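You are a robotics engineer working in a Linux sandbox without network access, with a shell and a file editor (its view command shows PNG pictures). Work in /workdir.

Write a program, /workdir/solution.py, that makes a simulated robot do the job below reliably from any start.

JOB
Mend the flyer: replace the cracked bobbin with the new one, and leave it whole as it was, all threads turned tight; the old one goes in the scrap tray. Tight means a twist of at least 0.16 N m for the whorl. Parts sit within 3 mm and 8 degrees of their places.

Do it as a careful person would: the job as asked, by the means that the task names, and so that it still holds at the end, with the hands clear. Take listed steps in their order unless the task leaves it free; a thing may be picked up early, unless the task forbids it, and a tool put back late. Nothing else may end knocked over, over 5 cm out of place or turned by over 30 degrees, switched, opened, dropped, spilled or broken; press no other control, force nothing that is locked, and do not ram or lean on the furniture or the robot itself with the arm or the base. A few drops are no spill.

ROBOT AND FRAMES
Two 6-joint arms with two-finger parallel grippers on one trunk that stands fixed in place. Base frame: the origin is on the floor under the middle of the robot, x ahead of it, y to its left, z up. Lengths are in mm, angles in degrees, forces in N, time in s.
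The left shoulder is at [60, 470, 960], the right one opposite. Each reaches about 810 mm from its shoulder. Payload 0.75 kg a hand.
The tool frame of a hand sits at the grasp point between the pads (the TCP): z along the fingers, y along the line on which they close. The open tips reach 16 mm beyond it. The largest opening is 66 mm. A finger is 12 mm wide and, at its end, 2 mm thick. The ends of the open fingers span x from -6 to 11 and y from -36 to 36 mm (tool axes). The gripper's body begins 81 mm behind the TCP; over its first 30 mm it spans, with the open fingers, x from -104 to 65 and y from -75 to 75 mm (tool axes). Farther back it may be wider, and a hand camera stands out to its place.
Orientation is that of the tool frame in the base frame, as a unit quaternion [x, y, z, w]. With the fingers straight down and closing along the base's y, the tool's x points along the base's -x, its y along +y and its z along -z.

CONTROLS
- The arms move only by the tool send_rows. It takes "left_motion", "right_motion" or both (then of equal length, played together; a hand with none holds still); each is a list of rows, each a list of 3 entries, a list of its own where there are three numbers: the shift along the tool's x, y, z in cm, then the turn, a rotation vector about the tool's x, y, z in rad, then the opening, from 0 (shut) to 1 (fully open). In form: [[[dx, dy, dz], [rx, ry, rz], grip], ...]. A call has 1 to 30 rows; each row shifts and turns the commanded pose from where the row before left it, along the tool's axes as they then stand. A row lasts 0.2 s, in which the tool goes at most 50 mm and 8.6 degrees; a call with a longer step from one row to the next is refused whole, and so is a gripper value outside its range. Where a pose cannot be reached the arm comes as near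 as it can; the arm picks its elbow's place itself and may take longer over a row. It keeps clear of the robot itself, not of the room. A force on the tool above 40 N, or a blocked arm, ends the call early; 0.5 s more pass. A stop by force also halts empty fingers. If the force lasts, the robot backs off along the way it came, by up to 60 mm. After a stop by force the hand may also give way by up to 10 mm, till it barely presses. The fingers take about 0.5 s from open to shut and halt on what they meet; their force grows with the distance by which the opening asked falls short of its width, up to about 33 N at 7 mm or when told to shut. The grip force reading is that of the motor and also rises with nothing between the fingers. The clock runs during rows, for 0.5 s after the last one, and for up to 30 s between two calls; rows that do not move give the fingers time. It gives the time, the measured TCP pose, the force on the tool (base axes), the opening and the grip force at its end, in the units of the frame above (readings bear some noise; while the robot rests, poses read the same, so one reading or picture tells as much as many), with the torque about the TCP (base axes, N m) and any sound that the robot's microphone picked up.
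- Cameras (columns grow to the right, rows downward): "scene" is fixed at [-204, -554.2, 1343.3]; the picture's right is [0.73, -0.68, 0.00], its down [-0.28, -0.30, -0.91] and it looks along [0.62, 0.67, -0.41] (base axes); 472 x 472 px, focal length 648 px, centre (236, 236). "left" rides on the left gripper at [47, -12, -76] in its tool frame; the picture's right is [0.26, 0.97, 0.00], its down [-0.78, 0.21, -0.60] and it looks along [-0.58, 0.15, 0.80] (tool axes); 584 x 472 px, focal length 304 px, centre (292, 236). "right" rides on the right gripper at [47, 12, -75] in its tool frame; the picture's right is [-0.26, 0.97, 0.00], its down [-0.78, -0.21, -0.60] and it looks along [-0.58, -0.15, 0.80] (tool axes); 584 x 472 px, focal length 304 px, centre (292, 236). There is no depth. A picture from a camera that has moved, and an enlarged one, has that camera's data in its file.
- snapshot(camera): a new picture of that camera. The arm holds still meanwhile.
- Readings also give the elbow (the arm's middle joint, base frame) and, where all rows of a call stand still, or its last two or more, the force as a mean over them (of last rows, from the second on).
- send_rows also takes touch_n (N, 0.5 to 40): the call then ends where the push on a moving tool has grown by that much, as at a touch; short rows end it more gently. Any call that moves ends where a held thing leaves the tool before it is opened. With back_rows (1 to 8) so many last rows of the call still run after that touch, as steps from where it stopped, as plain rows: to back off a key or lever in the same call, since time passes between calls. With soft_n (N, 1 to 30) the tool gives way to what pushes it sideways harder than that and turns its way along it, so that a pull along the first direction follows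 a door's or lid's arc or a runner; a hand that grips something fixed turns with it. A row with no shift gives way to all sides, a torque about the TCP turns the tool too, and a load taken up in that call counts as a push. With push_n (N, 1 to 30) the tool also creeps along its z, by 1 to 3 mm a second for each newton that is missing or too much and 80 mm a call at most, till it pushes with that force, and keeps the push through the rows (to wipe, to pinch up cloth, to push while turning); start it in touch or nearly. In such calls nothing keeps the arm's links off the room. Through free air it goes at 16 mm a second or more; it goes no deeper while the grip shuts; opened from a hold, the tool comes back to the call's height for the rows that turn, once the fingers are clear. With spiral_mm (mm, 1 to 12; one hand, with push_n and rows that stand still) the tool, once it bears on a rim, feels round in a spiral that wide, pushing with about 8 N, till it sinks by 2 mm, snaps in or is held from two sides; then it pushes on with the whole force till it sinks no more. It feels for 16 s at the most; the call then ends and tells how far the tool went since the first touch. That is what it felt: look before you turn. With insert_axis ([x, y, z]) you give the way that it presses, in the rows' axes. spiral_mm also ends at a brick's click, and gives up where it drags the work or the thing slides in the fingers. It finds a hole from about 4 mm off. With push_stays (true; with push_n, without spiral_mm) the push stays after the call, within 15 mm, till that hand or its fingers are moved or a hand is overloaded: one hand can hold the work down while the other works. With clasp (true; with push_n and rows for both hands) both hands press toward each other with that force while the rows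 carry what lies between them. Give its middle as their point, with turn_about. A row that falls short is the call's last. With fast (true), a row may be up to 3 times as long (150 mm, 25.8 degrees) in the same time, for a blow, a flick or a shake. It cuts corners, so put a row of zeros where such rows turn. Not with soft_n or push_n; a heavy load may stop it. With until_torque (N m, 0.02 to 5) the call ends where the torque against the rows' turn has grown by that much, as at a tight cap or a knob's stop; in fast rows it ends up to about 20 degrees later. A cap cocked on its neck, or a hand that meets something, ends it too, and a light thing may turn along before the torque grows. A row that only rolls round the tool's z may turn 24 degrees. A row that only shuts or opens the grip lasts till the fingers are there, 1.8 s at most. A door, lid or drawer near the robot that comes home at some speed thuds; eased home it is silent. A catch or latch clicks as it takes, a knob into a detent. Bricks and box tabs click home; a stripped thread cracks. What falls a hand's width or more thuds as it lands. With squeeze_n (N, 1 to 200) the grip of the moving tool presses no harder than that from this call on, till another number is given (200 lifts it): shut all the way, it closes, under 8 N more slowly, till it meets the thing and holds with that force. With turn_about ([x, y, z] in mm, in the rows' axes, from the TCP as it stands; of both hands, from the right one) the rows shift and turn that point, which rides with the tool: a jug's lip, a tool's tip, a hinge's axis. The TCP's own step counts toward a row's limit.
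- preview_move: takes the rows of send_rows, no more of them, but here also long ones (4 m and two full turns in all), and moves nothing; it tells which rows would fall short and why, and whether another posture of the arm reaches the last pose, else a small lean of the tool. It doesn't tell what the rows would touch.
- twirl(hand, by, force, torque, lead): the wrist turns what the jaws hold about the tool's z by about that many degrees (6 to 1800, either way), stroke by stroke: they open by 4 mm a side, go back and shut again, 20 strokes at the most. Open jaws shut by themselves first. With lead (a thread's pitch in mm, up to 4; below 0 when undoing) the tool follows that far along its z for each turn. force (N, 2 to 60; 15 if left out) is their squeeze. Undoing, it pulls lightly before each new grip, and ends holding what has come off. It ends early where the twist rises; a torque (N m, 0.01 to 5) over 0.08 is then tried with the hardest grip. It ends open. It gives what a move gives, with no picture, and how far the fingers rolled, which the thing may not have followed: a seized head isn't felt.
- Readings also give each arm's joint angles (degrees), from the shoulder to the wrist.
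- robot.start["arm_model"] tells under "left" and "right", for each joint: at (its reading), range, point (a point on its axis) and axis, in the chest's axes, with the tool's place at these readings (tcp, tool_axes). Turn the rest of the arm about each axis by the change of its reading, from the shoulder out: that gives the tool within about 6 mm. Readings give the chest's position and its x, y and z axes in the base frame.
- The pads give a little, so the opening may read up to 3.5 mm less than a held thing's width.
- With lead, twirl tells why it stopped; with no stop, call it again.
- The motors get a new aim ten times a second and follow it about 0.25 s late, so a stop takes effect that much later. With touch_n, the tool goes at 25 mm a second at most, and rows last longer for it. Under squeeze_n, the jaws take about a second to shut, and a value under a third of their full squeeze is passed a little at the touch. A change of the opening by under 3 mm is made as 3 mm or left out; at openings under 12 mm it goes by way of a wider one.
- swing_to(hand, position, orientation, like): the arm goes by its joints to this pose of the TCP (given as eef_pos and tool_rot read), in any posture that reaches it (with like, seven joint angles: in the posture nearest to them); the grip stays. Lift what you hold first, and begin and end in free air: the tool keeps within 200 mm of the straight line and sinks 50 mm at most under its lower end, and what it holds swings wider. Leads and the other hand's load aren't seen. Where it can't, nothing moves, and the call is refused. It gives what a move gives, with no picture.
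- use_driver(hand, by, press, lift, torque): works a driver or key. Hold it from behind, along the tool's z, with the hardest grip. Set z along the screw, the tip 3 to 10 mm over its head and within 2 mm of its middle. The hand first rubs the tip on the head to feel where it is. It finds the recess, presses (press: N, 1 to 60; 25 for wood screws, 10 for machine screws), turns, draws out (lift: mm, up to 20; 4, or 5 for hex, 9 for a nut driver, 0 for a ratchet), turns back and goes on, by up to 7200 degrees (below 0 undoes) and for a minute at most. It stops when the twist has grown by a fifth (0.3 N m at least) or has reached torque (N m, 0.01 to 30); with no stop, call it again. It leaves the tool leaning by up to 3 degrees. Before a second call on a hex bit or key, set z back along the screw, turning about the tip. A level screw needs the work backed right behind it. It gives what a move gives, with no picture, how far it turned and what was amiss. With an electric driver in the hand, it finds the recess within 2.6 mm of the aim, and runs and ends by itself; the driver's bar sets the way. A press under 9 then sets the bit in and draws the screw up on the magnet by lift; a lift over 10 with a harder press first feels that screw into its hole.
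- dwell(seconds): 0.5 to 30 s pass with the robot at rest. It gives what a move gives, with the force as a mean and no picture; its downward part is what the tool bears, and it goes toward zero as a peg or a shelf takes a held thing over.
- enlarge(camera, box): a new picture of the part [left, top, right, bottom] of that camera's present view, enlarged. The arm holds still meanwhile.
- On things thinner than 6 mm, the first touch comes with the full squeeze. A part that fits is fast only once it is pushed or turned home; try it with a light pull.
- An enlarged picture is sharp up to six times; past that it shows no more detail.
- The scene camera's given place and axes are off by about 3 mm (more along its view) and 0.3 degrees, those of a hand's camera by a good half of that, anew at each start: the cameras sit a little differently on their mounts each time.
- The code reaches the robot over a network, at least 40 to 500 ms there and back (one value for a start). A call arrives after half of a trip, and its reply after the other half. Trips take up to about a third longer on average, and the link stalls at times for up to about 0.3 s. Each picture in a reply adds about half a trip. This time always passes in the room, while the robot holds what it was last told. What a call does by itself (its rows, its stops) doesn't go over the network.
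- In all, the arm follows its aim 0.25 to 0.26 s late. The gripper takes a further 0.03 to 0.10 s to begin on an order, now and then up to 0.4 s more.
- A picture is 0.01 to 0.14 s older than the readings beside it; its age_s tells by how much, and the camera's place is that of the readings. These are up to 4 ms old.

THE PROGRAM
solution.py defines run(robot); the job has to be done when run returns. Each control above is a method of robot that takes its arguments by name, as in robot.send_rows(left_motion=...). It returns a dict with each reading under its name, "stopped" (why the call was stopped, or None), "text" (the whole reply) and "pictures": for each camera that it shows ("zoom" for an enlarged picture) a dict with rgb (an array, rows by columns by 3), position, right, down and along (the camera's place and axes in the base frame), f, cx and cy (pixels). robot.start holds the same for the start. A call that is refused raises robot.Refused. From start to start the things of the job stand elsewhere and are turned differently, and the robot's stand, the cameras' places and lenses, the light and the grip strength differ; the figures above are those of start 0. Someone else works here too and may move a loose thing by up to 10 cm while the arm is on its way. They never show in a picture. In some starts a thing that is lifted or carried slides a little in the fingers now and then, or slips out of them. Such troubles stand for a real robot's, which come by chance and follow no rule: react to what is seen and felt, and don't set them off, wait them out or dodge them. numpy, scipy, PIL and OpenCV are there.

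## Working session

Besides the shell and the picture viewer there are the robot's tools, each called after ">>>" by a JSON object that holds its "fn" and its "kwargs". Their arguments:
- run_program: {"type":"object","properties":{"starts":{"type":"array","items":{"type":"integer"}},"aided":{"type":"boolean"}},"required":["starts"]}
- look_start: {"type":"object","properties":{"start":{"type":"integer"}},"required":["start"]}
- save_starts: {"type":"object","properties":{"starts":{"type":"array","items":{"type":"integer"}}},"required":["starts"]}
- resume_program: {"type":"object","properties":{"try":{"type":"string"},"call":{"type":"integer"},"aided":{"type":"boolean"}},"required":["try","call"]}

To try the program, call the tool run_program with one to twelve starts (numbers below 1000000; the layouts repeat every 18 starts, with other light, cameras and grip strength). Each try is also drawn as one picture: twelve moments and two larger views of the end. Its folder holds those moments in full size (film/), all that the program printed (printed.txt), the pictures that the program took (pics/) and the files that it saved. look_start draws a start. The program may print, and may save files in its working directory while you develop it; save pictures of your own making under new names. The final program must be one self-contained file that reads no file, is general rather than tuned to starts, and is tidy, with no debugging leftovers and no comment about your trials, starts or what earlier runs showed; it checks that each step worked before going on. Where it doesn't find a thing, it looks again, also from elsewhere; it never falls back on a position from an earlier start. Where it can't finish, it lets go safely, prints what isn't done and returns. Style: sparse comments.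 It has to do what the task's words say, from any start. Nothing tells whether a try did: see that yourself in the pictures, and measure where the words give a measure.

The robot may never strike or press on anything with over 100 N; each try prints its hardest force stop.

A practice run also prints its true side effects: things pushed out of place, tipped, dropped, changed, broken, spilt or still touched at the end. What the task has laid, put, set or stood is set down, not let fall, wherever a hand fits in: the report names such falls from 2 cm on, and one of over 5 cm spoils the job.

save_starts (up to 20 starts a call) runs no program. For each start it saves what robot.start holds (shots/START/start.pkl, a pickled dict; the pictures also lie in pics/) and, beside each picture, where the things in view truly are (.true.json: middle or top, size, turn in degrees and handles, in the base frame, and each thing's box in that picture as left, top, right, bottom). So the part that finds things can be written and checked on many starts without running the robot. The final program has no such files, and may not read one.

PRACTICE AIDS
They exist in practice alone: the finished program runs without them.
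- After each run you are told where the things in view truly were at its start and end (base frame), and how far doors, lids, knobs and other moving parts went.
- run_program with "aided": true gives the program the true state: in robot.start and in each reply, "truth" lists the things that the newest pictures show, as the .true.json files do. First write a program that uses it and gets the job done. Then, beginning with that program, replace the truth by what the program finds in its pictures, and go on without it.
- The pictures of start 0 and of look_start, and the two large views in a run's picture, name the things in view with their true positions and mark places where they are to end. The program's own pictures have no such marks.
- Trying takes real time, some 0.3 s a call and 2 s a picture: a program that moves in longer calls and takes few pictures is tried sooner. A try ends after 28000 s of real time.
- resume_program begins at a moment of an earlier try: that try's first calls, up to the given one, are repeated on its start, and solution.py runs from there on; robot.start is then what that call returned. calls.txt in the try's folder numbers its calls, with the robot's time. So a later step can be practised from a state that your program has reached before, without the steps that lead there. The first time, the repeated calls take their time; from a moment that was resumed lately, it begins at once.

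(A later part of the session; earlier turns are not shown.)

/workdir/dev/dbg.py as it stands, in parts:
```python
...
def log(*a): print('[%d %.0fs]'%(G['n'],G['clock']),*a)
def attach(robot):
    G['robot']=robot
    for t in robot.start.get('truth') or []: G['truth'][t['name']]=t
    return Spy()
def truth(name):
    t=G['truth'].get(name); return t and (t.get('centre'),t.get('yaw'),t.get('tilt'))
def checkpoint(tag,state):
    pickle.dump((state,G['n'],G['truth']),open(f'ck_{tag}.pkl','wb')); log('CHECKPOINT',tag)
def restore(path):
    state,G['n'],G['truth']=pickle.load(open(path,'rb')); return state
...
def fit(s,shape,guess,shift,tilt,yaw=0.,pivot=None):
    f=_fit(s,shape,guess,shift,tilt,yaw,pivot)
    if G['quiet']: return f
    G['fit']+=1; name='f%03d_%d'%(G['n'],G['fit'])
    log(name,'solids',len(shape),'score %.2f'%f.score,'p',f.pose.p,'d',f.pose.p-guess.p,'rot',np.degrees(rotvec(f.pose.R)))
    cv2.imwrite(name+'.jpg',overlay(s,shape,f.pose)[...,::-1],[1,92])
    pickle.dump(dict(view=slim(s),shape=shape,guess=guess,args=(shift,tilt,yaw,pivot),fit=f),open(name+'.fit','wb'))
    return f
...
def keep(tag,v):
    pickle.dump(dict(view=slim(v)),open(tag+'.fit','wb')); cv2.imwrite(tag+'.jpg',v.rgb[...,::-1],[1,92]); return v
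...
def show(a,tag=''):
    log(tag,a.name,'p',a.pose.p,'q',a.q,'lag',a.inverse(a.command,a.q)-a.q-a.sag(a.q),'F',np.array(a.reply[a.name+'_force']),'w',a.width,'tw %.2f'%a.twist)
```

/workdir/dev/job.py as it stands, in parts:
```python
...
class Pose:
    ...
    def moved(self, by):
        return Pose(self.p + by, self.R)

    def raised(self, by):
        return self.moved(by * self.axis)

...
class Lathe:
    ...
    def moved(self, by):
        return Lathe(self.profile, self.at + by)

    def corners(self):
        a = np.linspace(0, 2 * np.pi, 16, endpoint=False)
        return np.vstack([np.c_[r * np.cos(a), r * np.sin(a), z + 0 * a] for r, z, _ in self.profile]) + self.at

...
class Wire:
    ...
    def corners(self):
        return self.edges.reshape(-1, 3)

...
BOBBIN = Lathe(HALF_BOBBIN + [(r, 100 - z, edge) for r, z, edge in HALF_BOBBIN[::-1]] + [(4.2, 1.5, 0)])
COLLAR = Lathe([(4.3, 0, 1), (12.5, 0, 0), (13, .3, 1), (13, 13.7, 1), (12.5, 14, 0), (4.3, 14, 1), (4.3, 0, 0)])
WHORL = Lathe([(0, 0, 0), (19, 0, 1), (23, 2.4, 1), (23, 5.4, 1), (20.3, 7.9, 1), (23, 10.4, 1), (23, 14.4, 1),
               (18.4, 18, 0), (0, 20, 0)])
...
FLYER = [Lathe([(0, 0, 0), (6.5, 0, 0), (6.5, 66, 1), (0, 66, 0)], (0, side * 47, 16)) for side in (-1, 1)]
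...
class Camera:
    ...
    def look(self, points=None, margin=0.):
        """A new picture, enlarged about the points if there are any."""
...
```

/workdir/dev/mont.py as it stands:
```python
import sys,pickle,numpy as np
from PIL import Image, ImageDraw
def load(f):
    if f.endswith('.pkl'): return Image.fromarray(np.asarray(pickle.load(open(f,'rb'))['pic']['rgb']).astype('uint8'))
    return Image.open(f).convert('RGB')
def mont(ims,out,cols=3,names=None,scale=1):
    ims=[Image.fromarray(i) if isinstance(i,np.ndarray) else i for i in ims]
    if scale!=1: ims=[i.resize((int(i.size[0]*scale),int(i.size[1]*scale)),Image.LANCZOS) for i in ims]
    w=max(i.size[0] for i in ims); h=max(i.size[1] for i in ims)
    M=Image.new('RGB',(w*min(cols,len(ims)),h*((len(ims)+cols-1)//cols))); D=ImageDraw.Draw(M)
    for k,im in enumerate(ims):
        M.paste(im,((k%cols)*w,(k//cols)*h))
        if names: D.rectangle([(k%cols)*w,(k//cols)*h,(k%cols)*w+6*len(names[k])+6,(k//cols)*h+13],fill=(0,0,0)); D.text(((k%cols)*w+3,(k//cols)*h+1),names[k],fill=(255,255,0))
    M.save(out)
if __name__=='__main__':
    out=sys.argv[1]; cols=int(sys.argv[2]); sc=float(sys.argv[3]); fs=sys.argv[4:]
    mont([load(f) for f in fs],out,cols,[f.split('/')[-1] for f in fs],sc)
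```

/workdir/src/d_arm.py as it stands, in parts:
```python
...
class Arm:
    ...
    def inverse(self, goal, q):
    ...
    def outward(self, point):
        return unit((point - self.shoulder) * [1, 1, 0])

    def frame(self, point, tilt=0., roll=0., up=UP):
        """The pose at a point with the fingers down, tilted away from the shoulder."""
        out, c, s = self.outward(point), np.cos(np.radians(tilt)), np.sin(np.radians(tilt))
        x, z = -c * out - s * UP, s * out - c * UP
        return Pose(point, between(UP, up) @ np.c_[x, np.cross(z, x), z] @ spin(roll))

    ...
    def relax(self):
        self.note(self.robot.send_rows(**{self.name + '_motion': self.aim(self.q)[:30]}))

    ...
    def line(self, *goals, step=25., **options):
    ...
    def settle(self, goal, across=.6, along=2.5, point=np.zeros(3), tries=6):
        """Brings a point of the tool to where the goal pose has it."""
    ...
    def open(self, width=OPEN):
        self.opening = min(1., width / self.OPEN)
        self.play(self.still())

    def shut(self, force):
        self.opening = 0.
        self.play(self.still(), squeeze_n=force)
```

```bash
cd /workdir; ls runs | tail -2; cut -c1-230 runs/013*/printed.txt | head -70; python3 dev/mont.py pics/m.png 4 .8 $(ls -tr runs/013*/*.jpg)
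```

```text
012_start3
013_start3
[41 74s] up left p [435.   62.8 992.1] q [  47.83   47.29   28.85   -1.31  103.43 -160.01] lag [-0.01 -0.61 -0.15  0.08  0.29 -0.05] F [ 7.3 -9.2  2.3] w 44.9 tw -0.01
[42 74s] ([431.0, 58.0, 992.0], 55.0, 3)
[43 74s] f043_1 solids 1 score 0.81 p [434.61  63.08 979.92] d [-0.67  0.15  0.82] rot [  1.3   -0.23 -67.48]
[43 74s] in hand [-0.39  0.54 12.17] [ 0.01 -0.   -1.  ]
[46 83s] over spot left p [346.3 213.6 840.3] q [ 42.53  19.47 108.24  -1.6   54.97  -1.71] lag [ 0.04 -0.19  0.4  -0.15 -0.11 -0.02] F [ 2.4 -1.4 -0.6] w 44.9 tw 0.01
[48 83s] f048_2 solids 1 score 0.83 p [347.27 213.61 828.45] d [ 0.54 -0.71  0.31] rot [  1.52  -2.87 138.23]
[48 83s] in hand [-1.25  0.38 11.82] [ 0.01 -0.01 -1.  ]
[49 86s] lower 30 left p [345.1 214.6 810.5] q [ 42.58  22.96 109.71  -1.78  50.16  -1.88] lag [-0.01 -0.01  0.14 -0.08 -0.18 -0.04] F [-1.9  1.4 -1.2] w 44.9 tw -0.02
[50 87s] lower 22 left p [345.8 214.  802. ] q [ 42.58  24.19 109.73  -1.82  48.91  -1.79] lag [-0.   -0.19  0.36 -0.07 -0.21 -0.19] F [ 0.3 -1.1 -0.9] w 44.9 tw 0.00
[51 89s] lower 16 left p [344.9 215.  795.9] q [ 42.56  24.82 110.21  -1.86  47.8   -1.81] lag [ 0.02 -0.03  0.02 -0.07 -0.04 -0.2 ] F [-2.4  2.5 -0.8] w 44.9 tw -0.02
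[52 90s] lower 10 left p [346.8 213.3 795.1] q [ 42.53  25.02 110.04  -1.82  47.26  -1.66] lag [ 0.04  0.59  0.32 -0.14 -0.44 -0.4 ] F [-3.8  1.7 11.8] w 44.9 tw 0.13
[53 92s] lower 4 left p [347.2 213.  795.2] q [ 42.57  24.97 110.1   -1.94  47.04  -1.43] lag [ 0.    1.46  0.35 -0.04 -1.13 -0.68] F [-8.6  8.7 21.1] w 44.9 tw 0.30
[54 92s] ([345.0, 206.0, 794.0], -99.0, 1)
[56 94s] opened left p [348.1 213.3 795.6] q [ 42.5   25.   109.94  -2.09  47.21  -1.46] lag [ 0.07 -0.03  0.16  0.14 -0.17  0.03] F [-0.5  0.4 -0.2] w 65.9 tw 0.04
[57 96s] off left p [348.  212.3 834.8] q [ 42.53  20.04 108.61  -1.7   53.3   -0.97] lag [-0.03 -0.08 -0.05 -0.21  0.33 -0.2 ] F [-0.3 -1.2 -0.2] w 65.9 tw 0.00
[58 96s] f058_3 solids 1 score 0.81 p [346.82 215.01 778.86] d [ 1.82  0.01 -1.14] rot [ 2.76  0.99 -0.  ]
[58 96s] ([345.0, 206.0, 790.0], -98.0, 0)
[58 96s] CHECKPOINT parked
[59 101s] above left p [ 434.6   63.9 1000.6] q [ 47.75  46.84  28.04  -1.23 104.2    0.04] lag [ 0.06  0.16  0.45 -0.01 -0.22 -0.09] F [-2.5  2.4 -1.1] w 65.9 tw -0.04
[62 101s] f062_4 solids 4 score 0.57 p [431.09  74.26 836.48] d [-0.14  2.62 -0.49] rot [ 2.81  0.95 -0.56]
[64 106s] near left p [434.3  67.2 961.8] q [ 47.57  47.54  34.32  -1.32 100.65  -0.14] lag [-0.01  0.77 -1.14  0.08  0.62 -0.04] F [-3.6  3.9 -2.6] w 47.6 tw 0.01
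[65 106s] f065_5 solids 4 score 0.54 p [431.63  72.62 836.88] d [ 0.54 -1.65  0.4 ] rot [ 2.8   0.93 -0.67]
[67 110s] at collar left p [434.6  65.3 954.1] q [ 47.69  48.23  34.52  -1.32 100.02  -0.27] lag [-0.07  0.25 -0.39  0.13  0.14  0.04] F [-4.9  5.4 -2.9] w 47.6 tw -0.02
[67 110s] [  1.11  -1.55 117.47]
[68 112s] shut left p [434.7  64.5 957.9] q [ 47.66  48.21  33.81  -1.1  100.4   -0.26] lag [-0.04  0.27  0.32 -0.09 -0.24  0.03] F [-8.3  7.7 -3.5] w 25.0 tw -0.04
[70 114s] up left p [435.2  64.7 992.7] q [ 47.64  47.34  28.64  -1.22 103.97  -0.02] lag [ 0.1  -0.34 -0.13 -0.07  0.24 -0.03] F [ 6.  -6.7  2.8] w 25.0 tw -0.02
[71 114s] f071_6 solids 1 score 0.48 p [435.39  65.84 973.36] d [ 1.29 -0.52 -3.34] rot [ -2.83  -0.48 132.71]
[71 114s] in hand [ 0.75  0.52 19.35] [ 0.03 -0.   -1.  ]
[72 114s] ([431.0, 60.0, 984.0], -90.0, 3)
[73 119s] over spot left p [391.3 270.5 819.6] q [ 32.17  22.02 109.03  -2.75  51.11  -2.68] lag [ 0.04 -0.07  0.02  0.32  0.25  0.2 ] F [ 0.4  0.  -0.9] w 25.0 tw 0.03
[74 121s] down left p [392.1 267.9 795.7] q [ 32.25  25.15 109.63  -2.45  46.92  -2.7 ] lag [-0.05  0.97  0.3  -0.16 -0.61 -0.07] F [-5.6  2.1 16.6] w 25.0 tw 0.08
[79 127s] f079_7 solids 1 score 0.63 p [389.25 270.95 778.69] d [-0.75  0.95 -1.31] rot [ 2.07  1.27 -0.01]
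[79 127s] ([389.0, 263.0, 787.0], -73.0, 0)
[80 127s] CHECKPOINT collar
```

View /workdir/pics/m.png

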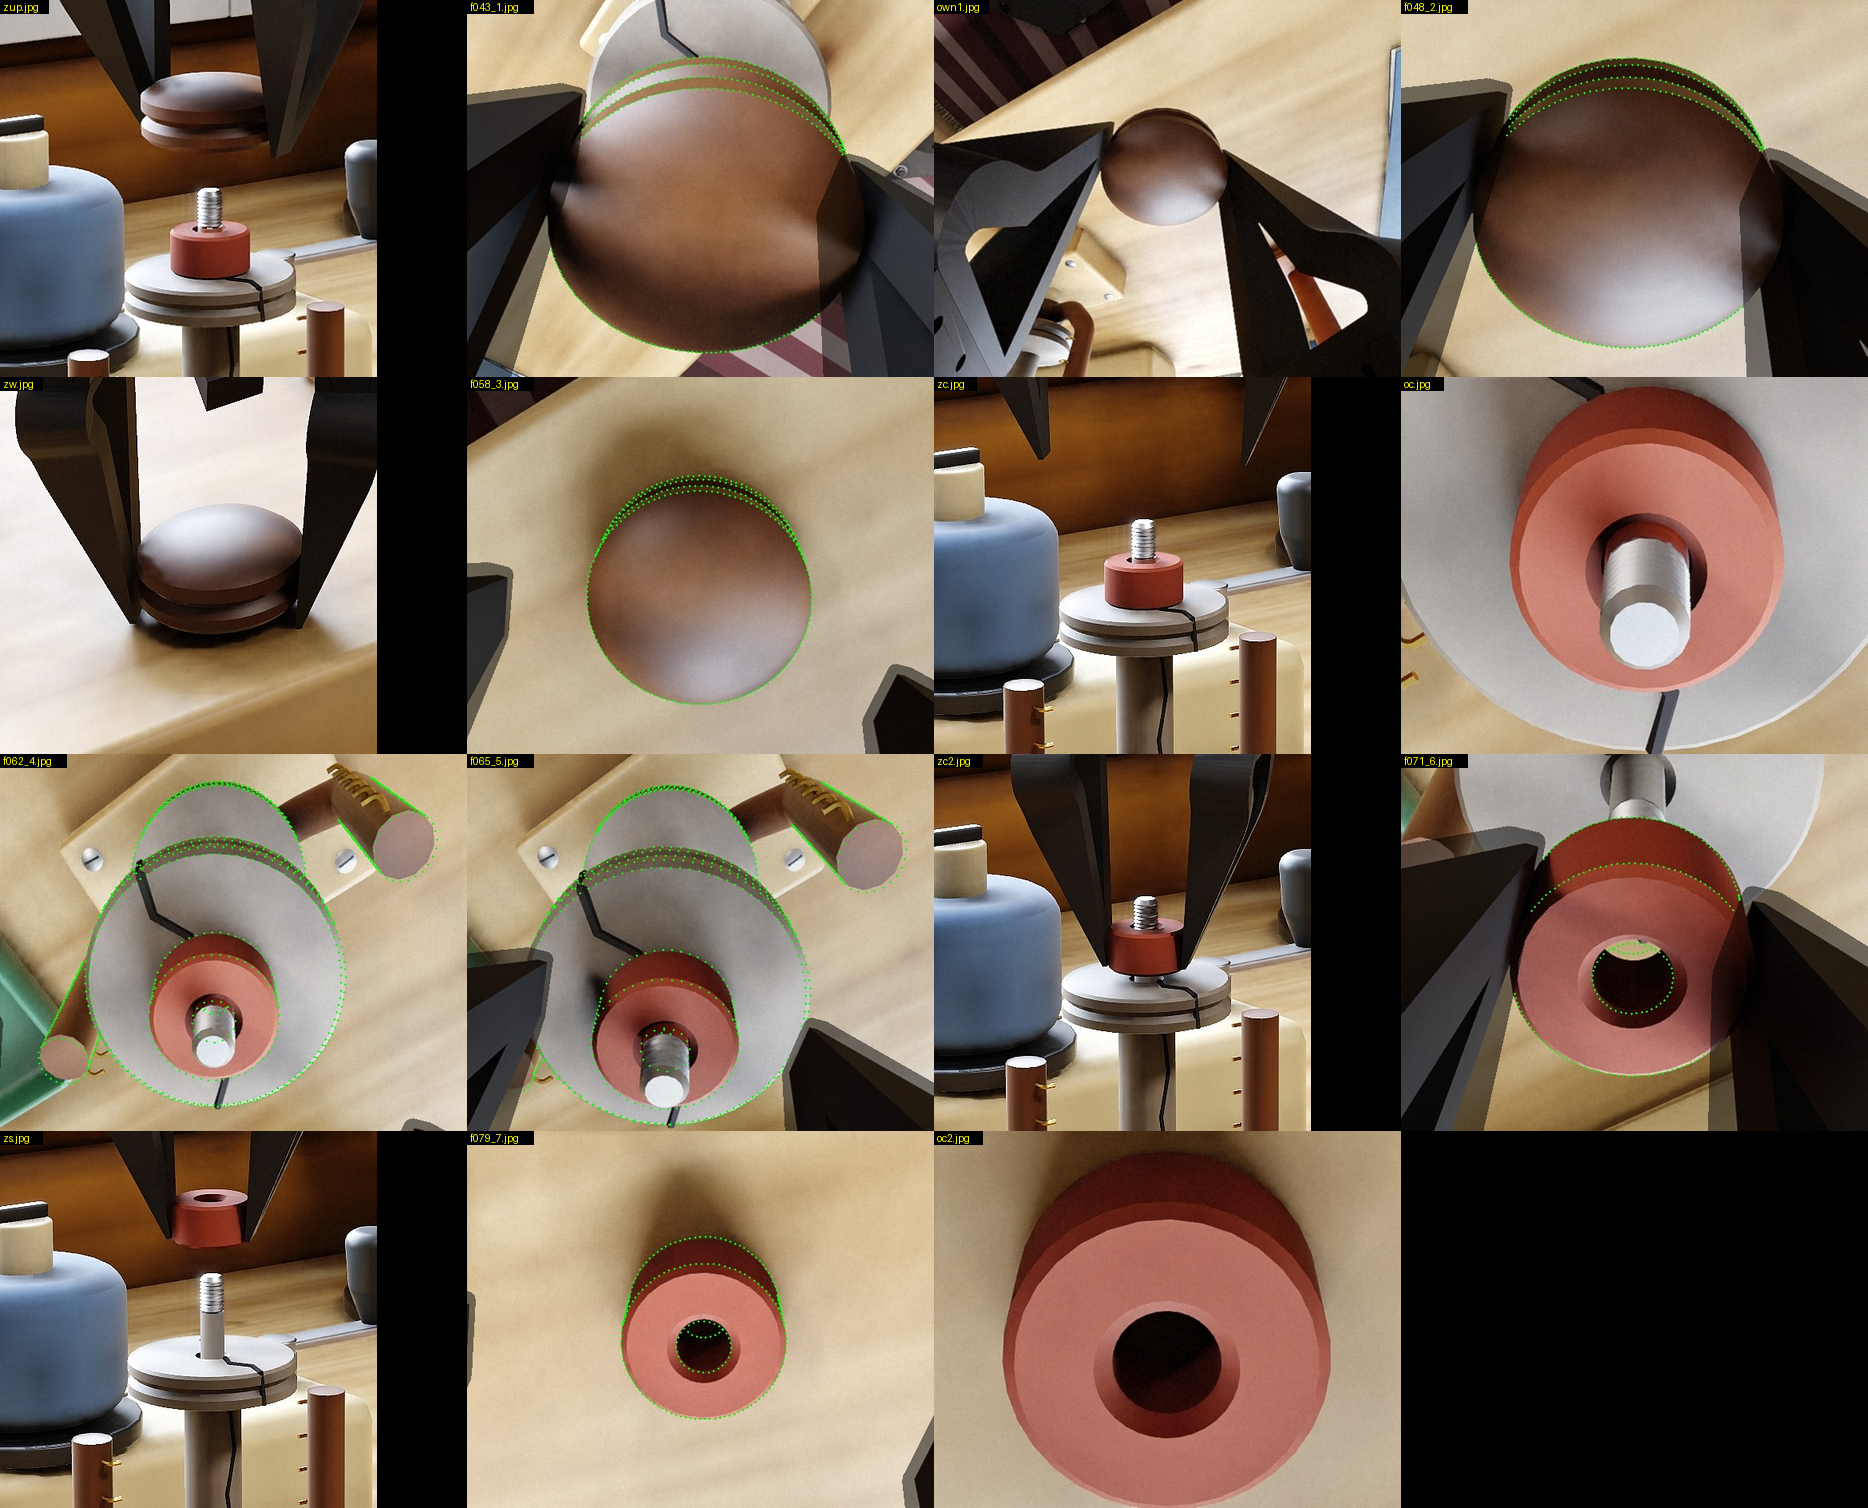

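```bash
cd /workdir; cat > solution.py <<'E'
import sys; sys.path.insert(0,'/workdir/dev')
from dbg import *
STACK=[BOBBIN,COLLAR.moved([0,0,100]),WHORL.moved([0,0,114.5])]
FLIP=np.diag([1,-1,-1])
def see(arm,shape,guess,shift,tilt,yaw=0.):
    v=arm.camera.look(guess(corners(shape)),2*shift+3)
    return v.fit(shape,guess,shift,tilt,yaw,arm.pose.p).pose
def run(robot):
    robot=attach(robot)
    A,B,scene,F,PW,PC=restore('/workdir/runs/013_start3/ck_collar.pkl')
    T=Pose([430,60,838.])
    B.line(B.frame(T.p-170*B.outward(T.p)+[0,0,140],40),step=45); show(B,'observer')
    keep('b0',B.camera.look())
    FB=see(B,[BOBBIN]+FLYER,T,7,3,3)
    A.line(A.frame(PC.p+[0,0,200],10),A.frame(F([0,0,94]),30,up=F.axis).raised(-45)); show(A,'pre')
    keep('a0',A.camera.look())
    F2=see(A,[BOBBIN]+FLYER,F,4,2,1)
    g=A.frame(F2([0,0,94]),30,up=F2.axis)@Pose([-2.5,0,0])
    A.settle(g.raised(-22),1,3); F2=see(A,[BOBBIN]+FLYER,F2,1.5,.7,.5)
    g=A.frame(F2([0,0,94]),30,up=F2.axis)@Pose([-2.5,0,0])
    A.settle(g,1,3); show(A,'at'); log(F2.inverse()(A.pose.p))
    A.shut(20); show(A,'shut')
    H=A.pose.inverse()@see(A,[BOBBIN],F2,1.5,.7); log('in hand',H.p,H.axis)
    keep('b1',B.camera.look())
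    g=A.pose
    for z in(40,80,115,145):
        A.line(g.moved(z*F2.axis),step=10); show(A,'lift %d'%z); log(truth('cracked bobbin'))
        v=B.camera.look(FB(np.vstack([corners([BOBBIN])+[0,0,z],corners(FLYER)])),8)
        f=v.fit([BOBBIN],FB.raised(z),3,1.5).pose; log('rel',FB.inverse()(f.p),FB.inverse().R@f.axis)
    H=A.pose.inverse()@see(A,[BOBBIN],A.pose@H,1.5,1.5); log('in hand',H.p,H.axis)
    keep('a1',A.camera.look())
    checkpoint('lifted',(A,B,scene,F,F2,FB,PW,PC,H))
    keep('b2',B.camera.look(FB([[0,0,-60],[0,0,130]]),30))
    keep('b3',B.camera.look(FB([[0,0,-60],[0,0,10]]),50))
    keep('b4',B.camera.look(FB([[0,0,110],[0,0,150]]),25))
    keep('s1',scene.look(T([[0,0,-60],[0,0,130]]),30))
    keep('s2',scene.look(T([[0,0,-60],[0,0,10]]),40))
    B.line(B.frame(np.array([300,-400,1150.])),step=45)
    Y=np.array([415,-105,784.])
    A.line(A.frame(np.array([415,-70,1060.]),30,up=F2.axis),A.frame(Y+[0,0,150],30,up=F2.axis)); show(A,'over tray')
    keep('a2',A.camera.look())
    A.line(A.frame(Y+[0,0,84],30,up=F2.axis),step=10); show(A,'down'); log(truth('cracked bobbin'))
    A.relax(); A.open(); show(A,'opened')
    A.line(A.pose.raised(-50)); keep('a3',A.camera.look()); log(truth('cracked bobbin'))
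    A.line(A.frame(np.array([380,-50,1020.]),20),A.frame(np.array([385,110,1000.]),10)); keep('a4',A.camera.look()); keep('a5',A.camera.look(F([[0,0,-60],[0,0,130]]),40))
    A.line(A.frame(F([0,0,160]),up=F.axis)); keep('a6',A.camera.look(F([[0,0,-60],[0,0,130]]),45))
    checkpoint('bare',(A,B,scene,F,F2,FB,PW,PC,H))
E
```

```text
(no output)
```

>>> {"fn": "resume_program", "kwargs": {"try": "013_start3", "call": 80, "aided": true}}

```text
start 3: the program ran to its end; ended at 184 s after 41 calls; force stops 0; side effects: none; picture: runs/014_start3/film.png
truly, at the start (base frame, mm): new bobbin middle [514.0, 253.0, 830.0], turned 18.0 degrees; leather collar middle [430.0, 60.0, 945.0], turned -90.0 degrees; whorl middle [430.0, 60.0, 963.0], turned -90.0 degrees; cracked bobbin middle [430.0, 60.0, 888.0], turned -90.0 degrees; scrap tray inside top [415.0, -105.0, 784.0], turned -90.0 degrees; scrap tray middle [415.0, -105.0, 795.0], turned -90.0 degrees; cake of yarn middle [480.0, -285.0, 807.0], turned -90.0 degrees; woven place mat middle [510.0, 374.0, 781.0], its own corners [[661.0, 318.0, 781.0], [660.0, 320.0, 783.0], [362.0, 322.0, 783.0], [361.0, 321.0, 781.0]], 52% lying open
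truly, at the end (base frame, mm): new bobbin middle [514.0, 253.0, 830.0], turned 18.0 degrees; leather collar middle [390.0, 263.0, 787.0], turned -66.0 degrees; whorl middle [345.0, 206.0, 790.0], turned -98.0 degrees; cracked bobbin middle [408.0, -108.0, 834.0], turned -97.0 degrees; scrap tray inside top [415.0, -105.0, 784.0], turned -90.0 degrees; scrap tray middle [415.0, -105.0, 795.0], turned -90.0 degrees; yarn winder crank middle [650.0, -165.0, 882.0], turned to 0.0 degrees (shut 0.0, open 360.0); cone of yarn middle [710.0, 240.0, 871.0], turned -90.0 degrees; fourth handwork table drawer middle [500.0, 171.0, 655.0], slid to 0.0 (shut 0.0, open 340.0); cake of yarn middle [440.0, -405.0, 807.0], turned -90.0 degrees; woven place mat middle [510.0, 374.0, 781.0], its own corners [[661.0, 318.0, 781.0], [660.0, 320.0, 783.0], [362.0, 322.0, 783.0], [361.0, 321.0, 781.0]], 52% lying open; cake of yarn middle [480.0, -285.0, 807.0], turned -90.0 degrees; fifth handwork table drawer middle [501.0, -135.0, 655.0], slid to 0.0 (shut 0.0, open 340.0)
truly, parts that move: yarn winder crank turns from 0 (shut) to 360 (open) degrees: 0 at the start, 0 to 0 on the way, 0 at the end; fourth handwork table drawer slides from 0 (shut) to 340 (open) mm: 0 at the start, 0 to 0 on the way, 0 at the end; fifth handwork table drawer slides from 0 (shut) to 340 (open) mm: 0 at the start, 0 to 0 on the way, 0 at the end; third handwork table drawer slides from 0 (shut) to 340 (open) mm: 0 at the start, 0 to 0 on the way, 0 at the end; last handwork table drawer slides from 0 (shut) to 340 (open) mm: 0 at the start, 0 to 0 on the way, 0 at the end
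22  0.04] F [-1.4  0.5  0.2] w 53.0 tw 0.01
[92 145s] f092_4 solids 1 score 0.63 p [433.06  70.57 832.26] d [ 0.48 -0.75  0.44] rot [ 2.91  0.72 -1.01]
[92 145s] in hand [48.34  0.45 81.86] [-0.5   0.   -0.87]
[94 148s] lift 40 left p [435.1  63.3 962.9] q [48.   23.1  80.69 -2.46 49.65 -1.46] lag [ 0.09 -0.33 -0.12  0.03 -0.09  0.13] F [ 0.2 -0.2 -1.7] w 53.0 tw 0.02
[94 148s] ([431.0, 60.0, 924.0], -89.0, 0)
[95 148s] f095_5 solids 1 score 0.60 p [421.8   65.75 868.58] d [ 0.72 -0.8  -3.61] rot [-3.38 -3.88  5.02]
[95 148s] rel [ 0.41 -0.62 36.31] [-0. -0.  1.]
[96 151s] lift 80 left p [ 436.2   61.7 1001.3] q [48.08 22.43 74.12 -2.4  57.46 -1.15] lag [ 0.15 -0.66  0.28  0.11 -0.73  0.03] F [1.2 0.  0.4] w 53.0 tw -0.00
[96 151s] ([431.0, 60.0, 962.0], -89.0, 2)
[97 151s] f097_6 solids 1 score 0.66 p [418.21  68.79 906.54] d [-0.06 -0.11 -5.48] rot [-1.96 -2.73  5.01]
[97 151s] rel [-0.43  0.25 74.54] [ 0.02 -0.03  1.  ]
[98 154s] lift 115 left p [ 436.9   59.8 1036.8] q [48.21 22.19 67.8  -2.44 63.71 -0.88] lag [ 0.12 -0.43 -0.06  0.24 -0.29 -0.08] F [ 1.9 -1.1 -1.1] w 52.6 tw 0.00
[98 154s] ([431.0, 58.0, 998.0], -89.0, 3)
[99 154s] f099_7 solids 1 score 0.65 p [415.75  70.5  942.19] d [-0.08 -0.47 -4.68] rot [-1.09 -2.31  5.  ]
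[99 154s] rel [ -0.43  -0.16 110.31] [ 0.03 -0.04  1.  ]
[100 157s] lift 145 left p [ 434.8   56.9 1071.2] q [48.53 22.44 60.97 -2.21 69.77 -0.95] lag [-0.1   0.08 -0.18  0.07 -0.18  0.15] F [ 0.1 -0.2  0. ] w 52.6 tw -0.00
[100 157s] ([429.0, 55.0, 1032.0], -86.0, 0)
[101 157s] f101_8 solids 1 score 0.63 p [413.8   67.63 976.62] d [ 0.07 -5.12 -0.13] rot [-3.1  -4.09  5.01]
[101 157s] rel [ -0.4   -5.08 144.57] [-0.   -0.01  1.  ]
[102 157s] f102_9 solids 1 score 0.68 p [432.57  65.2  977.11] d [-0.58  1.6   0.73] rot [ 3.14  0.45 -0.95]
[102 157s] in hand [49.42  1.12 80.51] [-0.49 -0.   -0.87]
[103 157s] CHECKPOINT lifted
[110 168s] over tray left p [ 415.3 -104.7  935.3] q [58.58 55.89 28.1  -1.1  67.45 -0.12] lag [ 0.04  0.03  0.17 -0.02 -0.18 -0.02] F [-0.7  3.4 -0.3] w 52.6 tw -0.00
[112 171s] down left p [ 415.1 -105.1  871.7] q [58.61 57.46 36.81 -1.18 58.38 -0.27] lag [ 0.01  0.51 -0.4  -0.04  0.24 -0.1 ] F [ 0.8 -1.6  1.9] w 52.6 tw 0.01
[112 171s] ([409.0, -109.0, 834.0], -97.0, 1)
[114 174s] opened left p [ 414.8 -104.4  873.7] q [58.6  57.61 36.01 -1.17 59.44 -0.14] lag [ 0.01 -0.15  0.8  -0.01 -1.07 -0.13] F [-5.5  8.9 -1.4] w 65.5 tw -0.02
[116 176s] ([408.0, -108.0, 834.0], -97.0, 0)
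[121 183s] CHECKPOINT bare
```

```bash
cd /workdir; ls runs | tail -1; cut -c1-230 runs/014*/printed.txt | head -70; python3 dev/mont.py pics/m.png 4 .8 $(ls -tr runs/014*/*.jpg | head -16);  python3 dev/mont.py pics/m2.png 3 1 $(ls -tr runs/014*/*.jpg | tail -n +14)
```

```text
014_start3
[81 131s] observer right p [332.8 -79.1 977.7] q [ 55.06   3.18 111.51   0.15  25.51   0.18] lag [ 0.02 -0.12  0.17 -0.14 -0.21 -0.13] F [ 0.7 -0.1 -0.1] w 65.9 tw 0.05
[83 131s] f083_1 solids 3 score 0.74 p [423.88  64.18 832.36] d [-6.12  4.18 -5.64] rot [-3.56 -3.86  5.03]
[84 136s] pre left p [417.9  83.2 970.1] q [47.73 17.45 88.2  -1.81 47.17 -1.17] lag [ 0.02  0.09 -0.24 -0.05  0.08  0.01] F [ 0.   1.  -1.5] w 65.9 tw 0.06
[86 136s] f086_2 solids 3 score 0.64 p [432.28  72.26 831.1 ] d [ 0.66 -0.35 -5.78] rot [ 2.99  0.68 -0.93]
[89 141s] f089_3 solids 3 score 0.61 p [432.58  71.32 831.82] d [ 0.29 -0.94  0.72] rot [ 3.03  0.71 -1.01]
[90 143s] at left p [435.2  65.1 926.5] q [47.76 24.72 85.49 -2.34 42.75 -1.36] lag [ 0.05 -0.05  0.08 -0.1  -0.21 -0.17] F [-1.5  3.2 -1.7] w 65.9 tw -0.02
[90 143s] [ 1.52 -1.17 94.91]
[91 145s] shut left p [434.4  64.2 927.1] q [47.96 24.67 85.47 -2.64 42.76 -1.57] lag [-0.14 -0.01  0.1   0.19 -0.22  0.04] F [-1.4  0.5  0.2] w 53.0 tw 0.01
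[92 145s] f092_4 solids 1 score 0.63 p [433.06  70.57 832.26] d [ 0.48 -0.75  0.44] rot [ 2.91  0.72 -1.01]
[92 145s] in hand [48.34  0.45 81.86] [-0.5   0.   -0.87]
[94 148s] lift 40 left p [435.1  63.3 962.9] q [48.   23.1  80.69 -2.46 49.65 -1.46] lag [ 0.09 -0.33 -0.12  0.03 -0.09  0.13] F [ 0.2 -0.2 -1.7] w 53.0 tw 0.02
[94 148s] ([431.0, 60.0, 924.0], -89.0, 0)
[95 148s] f095_5 solids 1 score 0.60 p [421.8   65.75 868.58] d [ 0.72 -0.8  -3.61] rot [-3.38 -3.88  5.02]
[95 148s] rel [ 0.41 -0.62 36.31] [-0. -0.  1.]
[96 151s] lift 80 left p [ 436.2   61.7 1001.3] q [48.08 22.43 74.12 -2.4  57.46 -1.15] lag [ 0.15 -0.66  0.28  0.11 -0.73  0.03] F [1.2 0.  0.4] w 53.0 tw -0.00
[96 151s] ([431.0, 60.0, 962.0], -89.0, 2)
[97 151s] f097_6 solids 1 score 0.66 p [418.21  68.79 906.54] d [-0.06 -0.11 -5.48] rot [-1.96 -2.73  5.01]
[97 151s] rel [-0.43  0.25 74.54] [ 0.02 -0.03  1.  ]
[98 154s] lift 115 left p [ 436.9   59.8 1036.8] q [48.21 22.19 67.8  -2.44 63.71 -0.88] lag [ 0.12 -0.43 -0.06  0.24 -0.29 -0.08] F [ 1.9 -1.1 -1.1] w 52.6 tw 0.00
[98 154s] ([431.0, 58.0, 998.0], -89.0, 3)
[99 154s] f099_7 solids 1 score 0.65 p [415.75  70.5  942.19] d [-0.08 -0.47 -4.68] rot [-1.09 -2.31  5.  ]
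[99 154s] rel [ -0.43  -0.16 110.31] [ 0.03 -0.04  1.  ]
[100 157s] lift 145 left p [ 434.8   56.9 1071.2] q [48.53 22.44 60.97 -2.21 69.77 -0.95] lag [-0.1   0.08 -0.18  0.07 -0.18  0.15] F [ 0.1 -0.2  0. ] w 52.6 tw -0.00
[100 157s] ([429.0, 55.0, 1032.0], -86.0, 0)
[101 157s] f101_8 solids 1 score 0.63 p [413.8   67.63 976.62] d [ 0.07 -5.12 -0.13] rot [-3.1  -4.09  5.01]
[101 157s] rel [ -0.4   -5.08 144.57] [-0.   -0.01  1.  ]
[102 157s] f102_9 solids 1 score 0.68 p [432.57  65.2  977.11] d [-0.58  1.6   0.73] rot [ 3.14  0.45 -0.95]
[102 157s] in hand [49.42  1.12 80.51] [-0.49 -0.   -0.87]
[103 157s] CHECKPOINT lifted
[110 168s] over tray left p [ 415.3 -104.7  935.3] q [58.58 55.89 28.1  -1.1  67.45 -0.12] lag [ 0.04  0.03  0.17 -0.02 -0.18 -0.02] F [-0.7  3.4 -0.3] w 52.6 tw -0.00
[112 171s] down left p [ 415.1 -105.1  871.7] q [58.61 57.46 36.81 -1.18 58.38 -0.27] lag [ 0.01  0.51 -0.4  -0.04  0.24 -0.1 ] F [ 0.8 -1.6  1.9] w 52.6 tw 0.01
[112 171s] ([409.0, -109.0, 834.0], -97.0, 1)
[114 174s] opened left p [ 414.8 -104.4  873.7] q [58.6  57.61 36.01 -1.17 59.44 -0.14] lag [ 0.01 -0.15  0.8  -0.01 -1.07 -0.13] F [-5.5  8.9 -1.4] w 65.5 tw -0.02
[116 176s] ([408.0, -108.0, 834.0], -97.0, 0)
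[121 183s] CHECKPOINT bare
```

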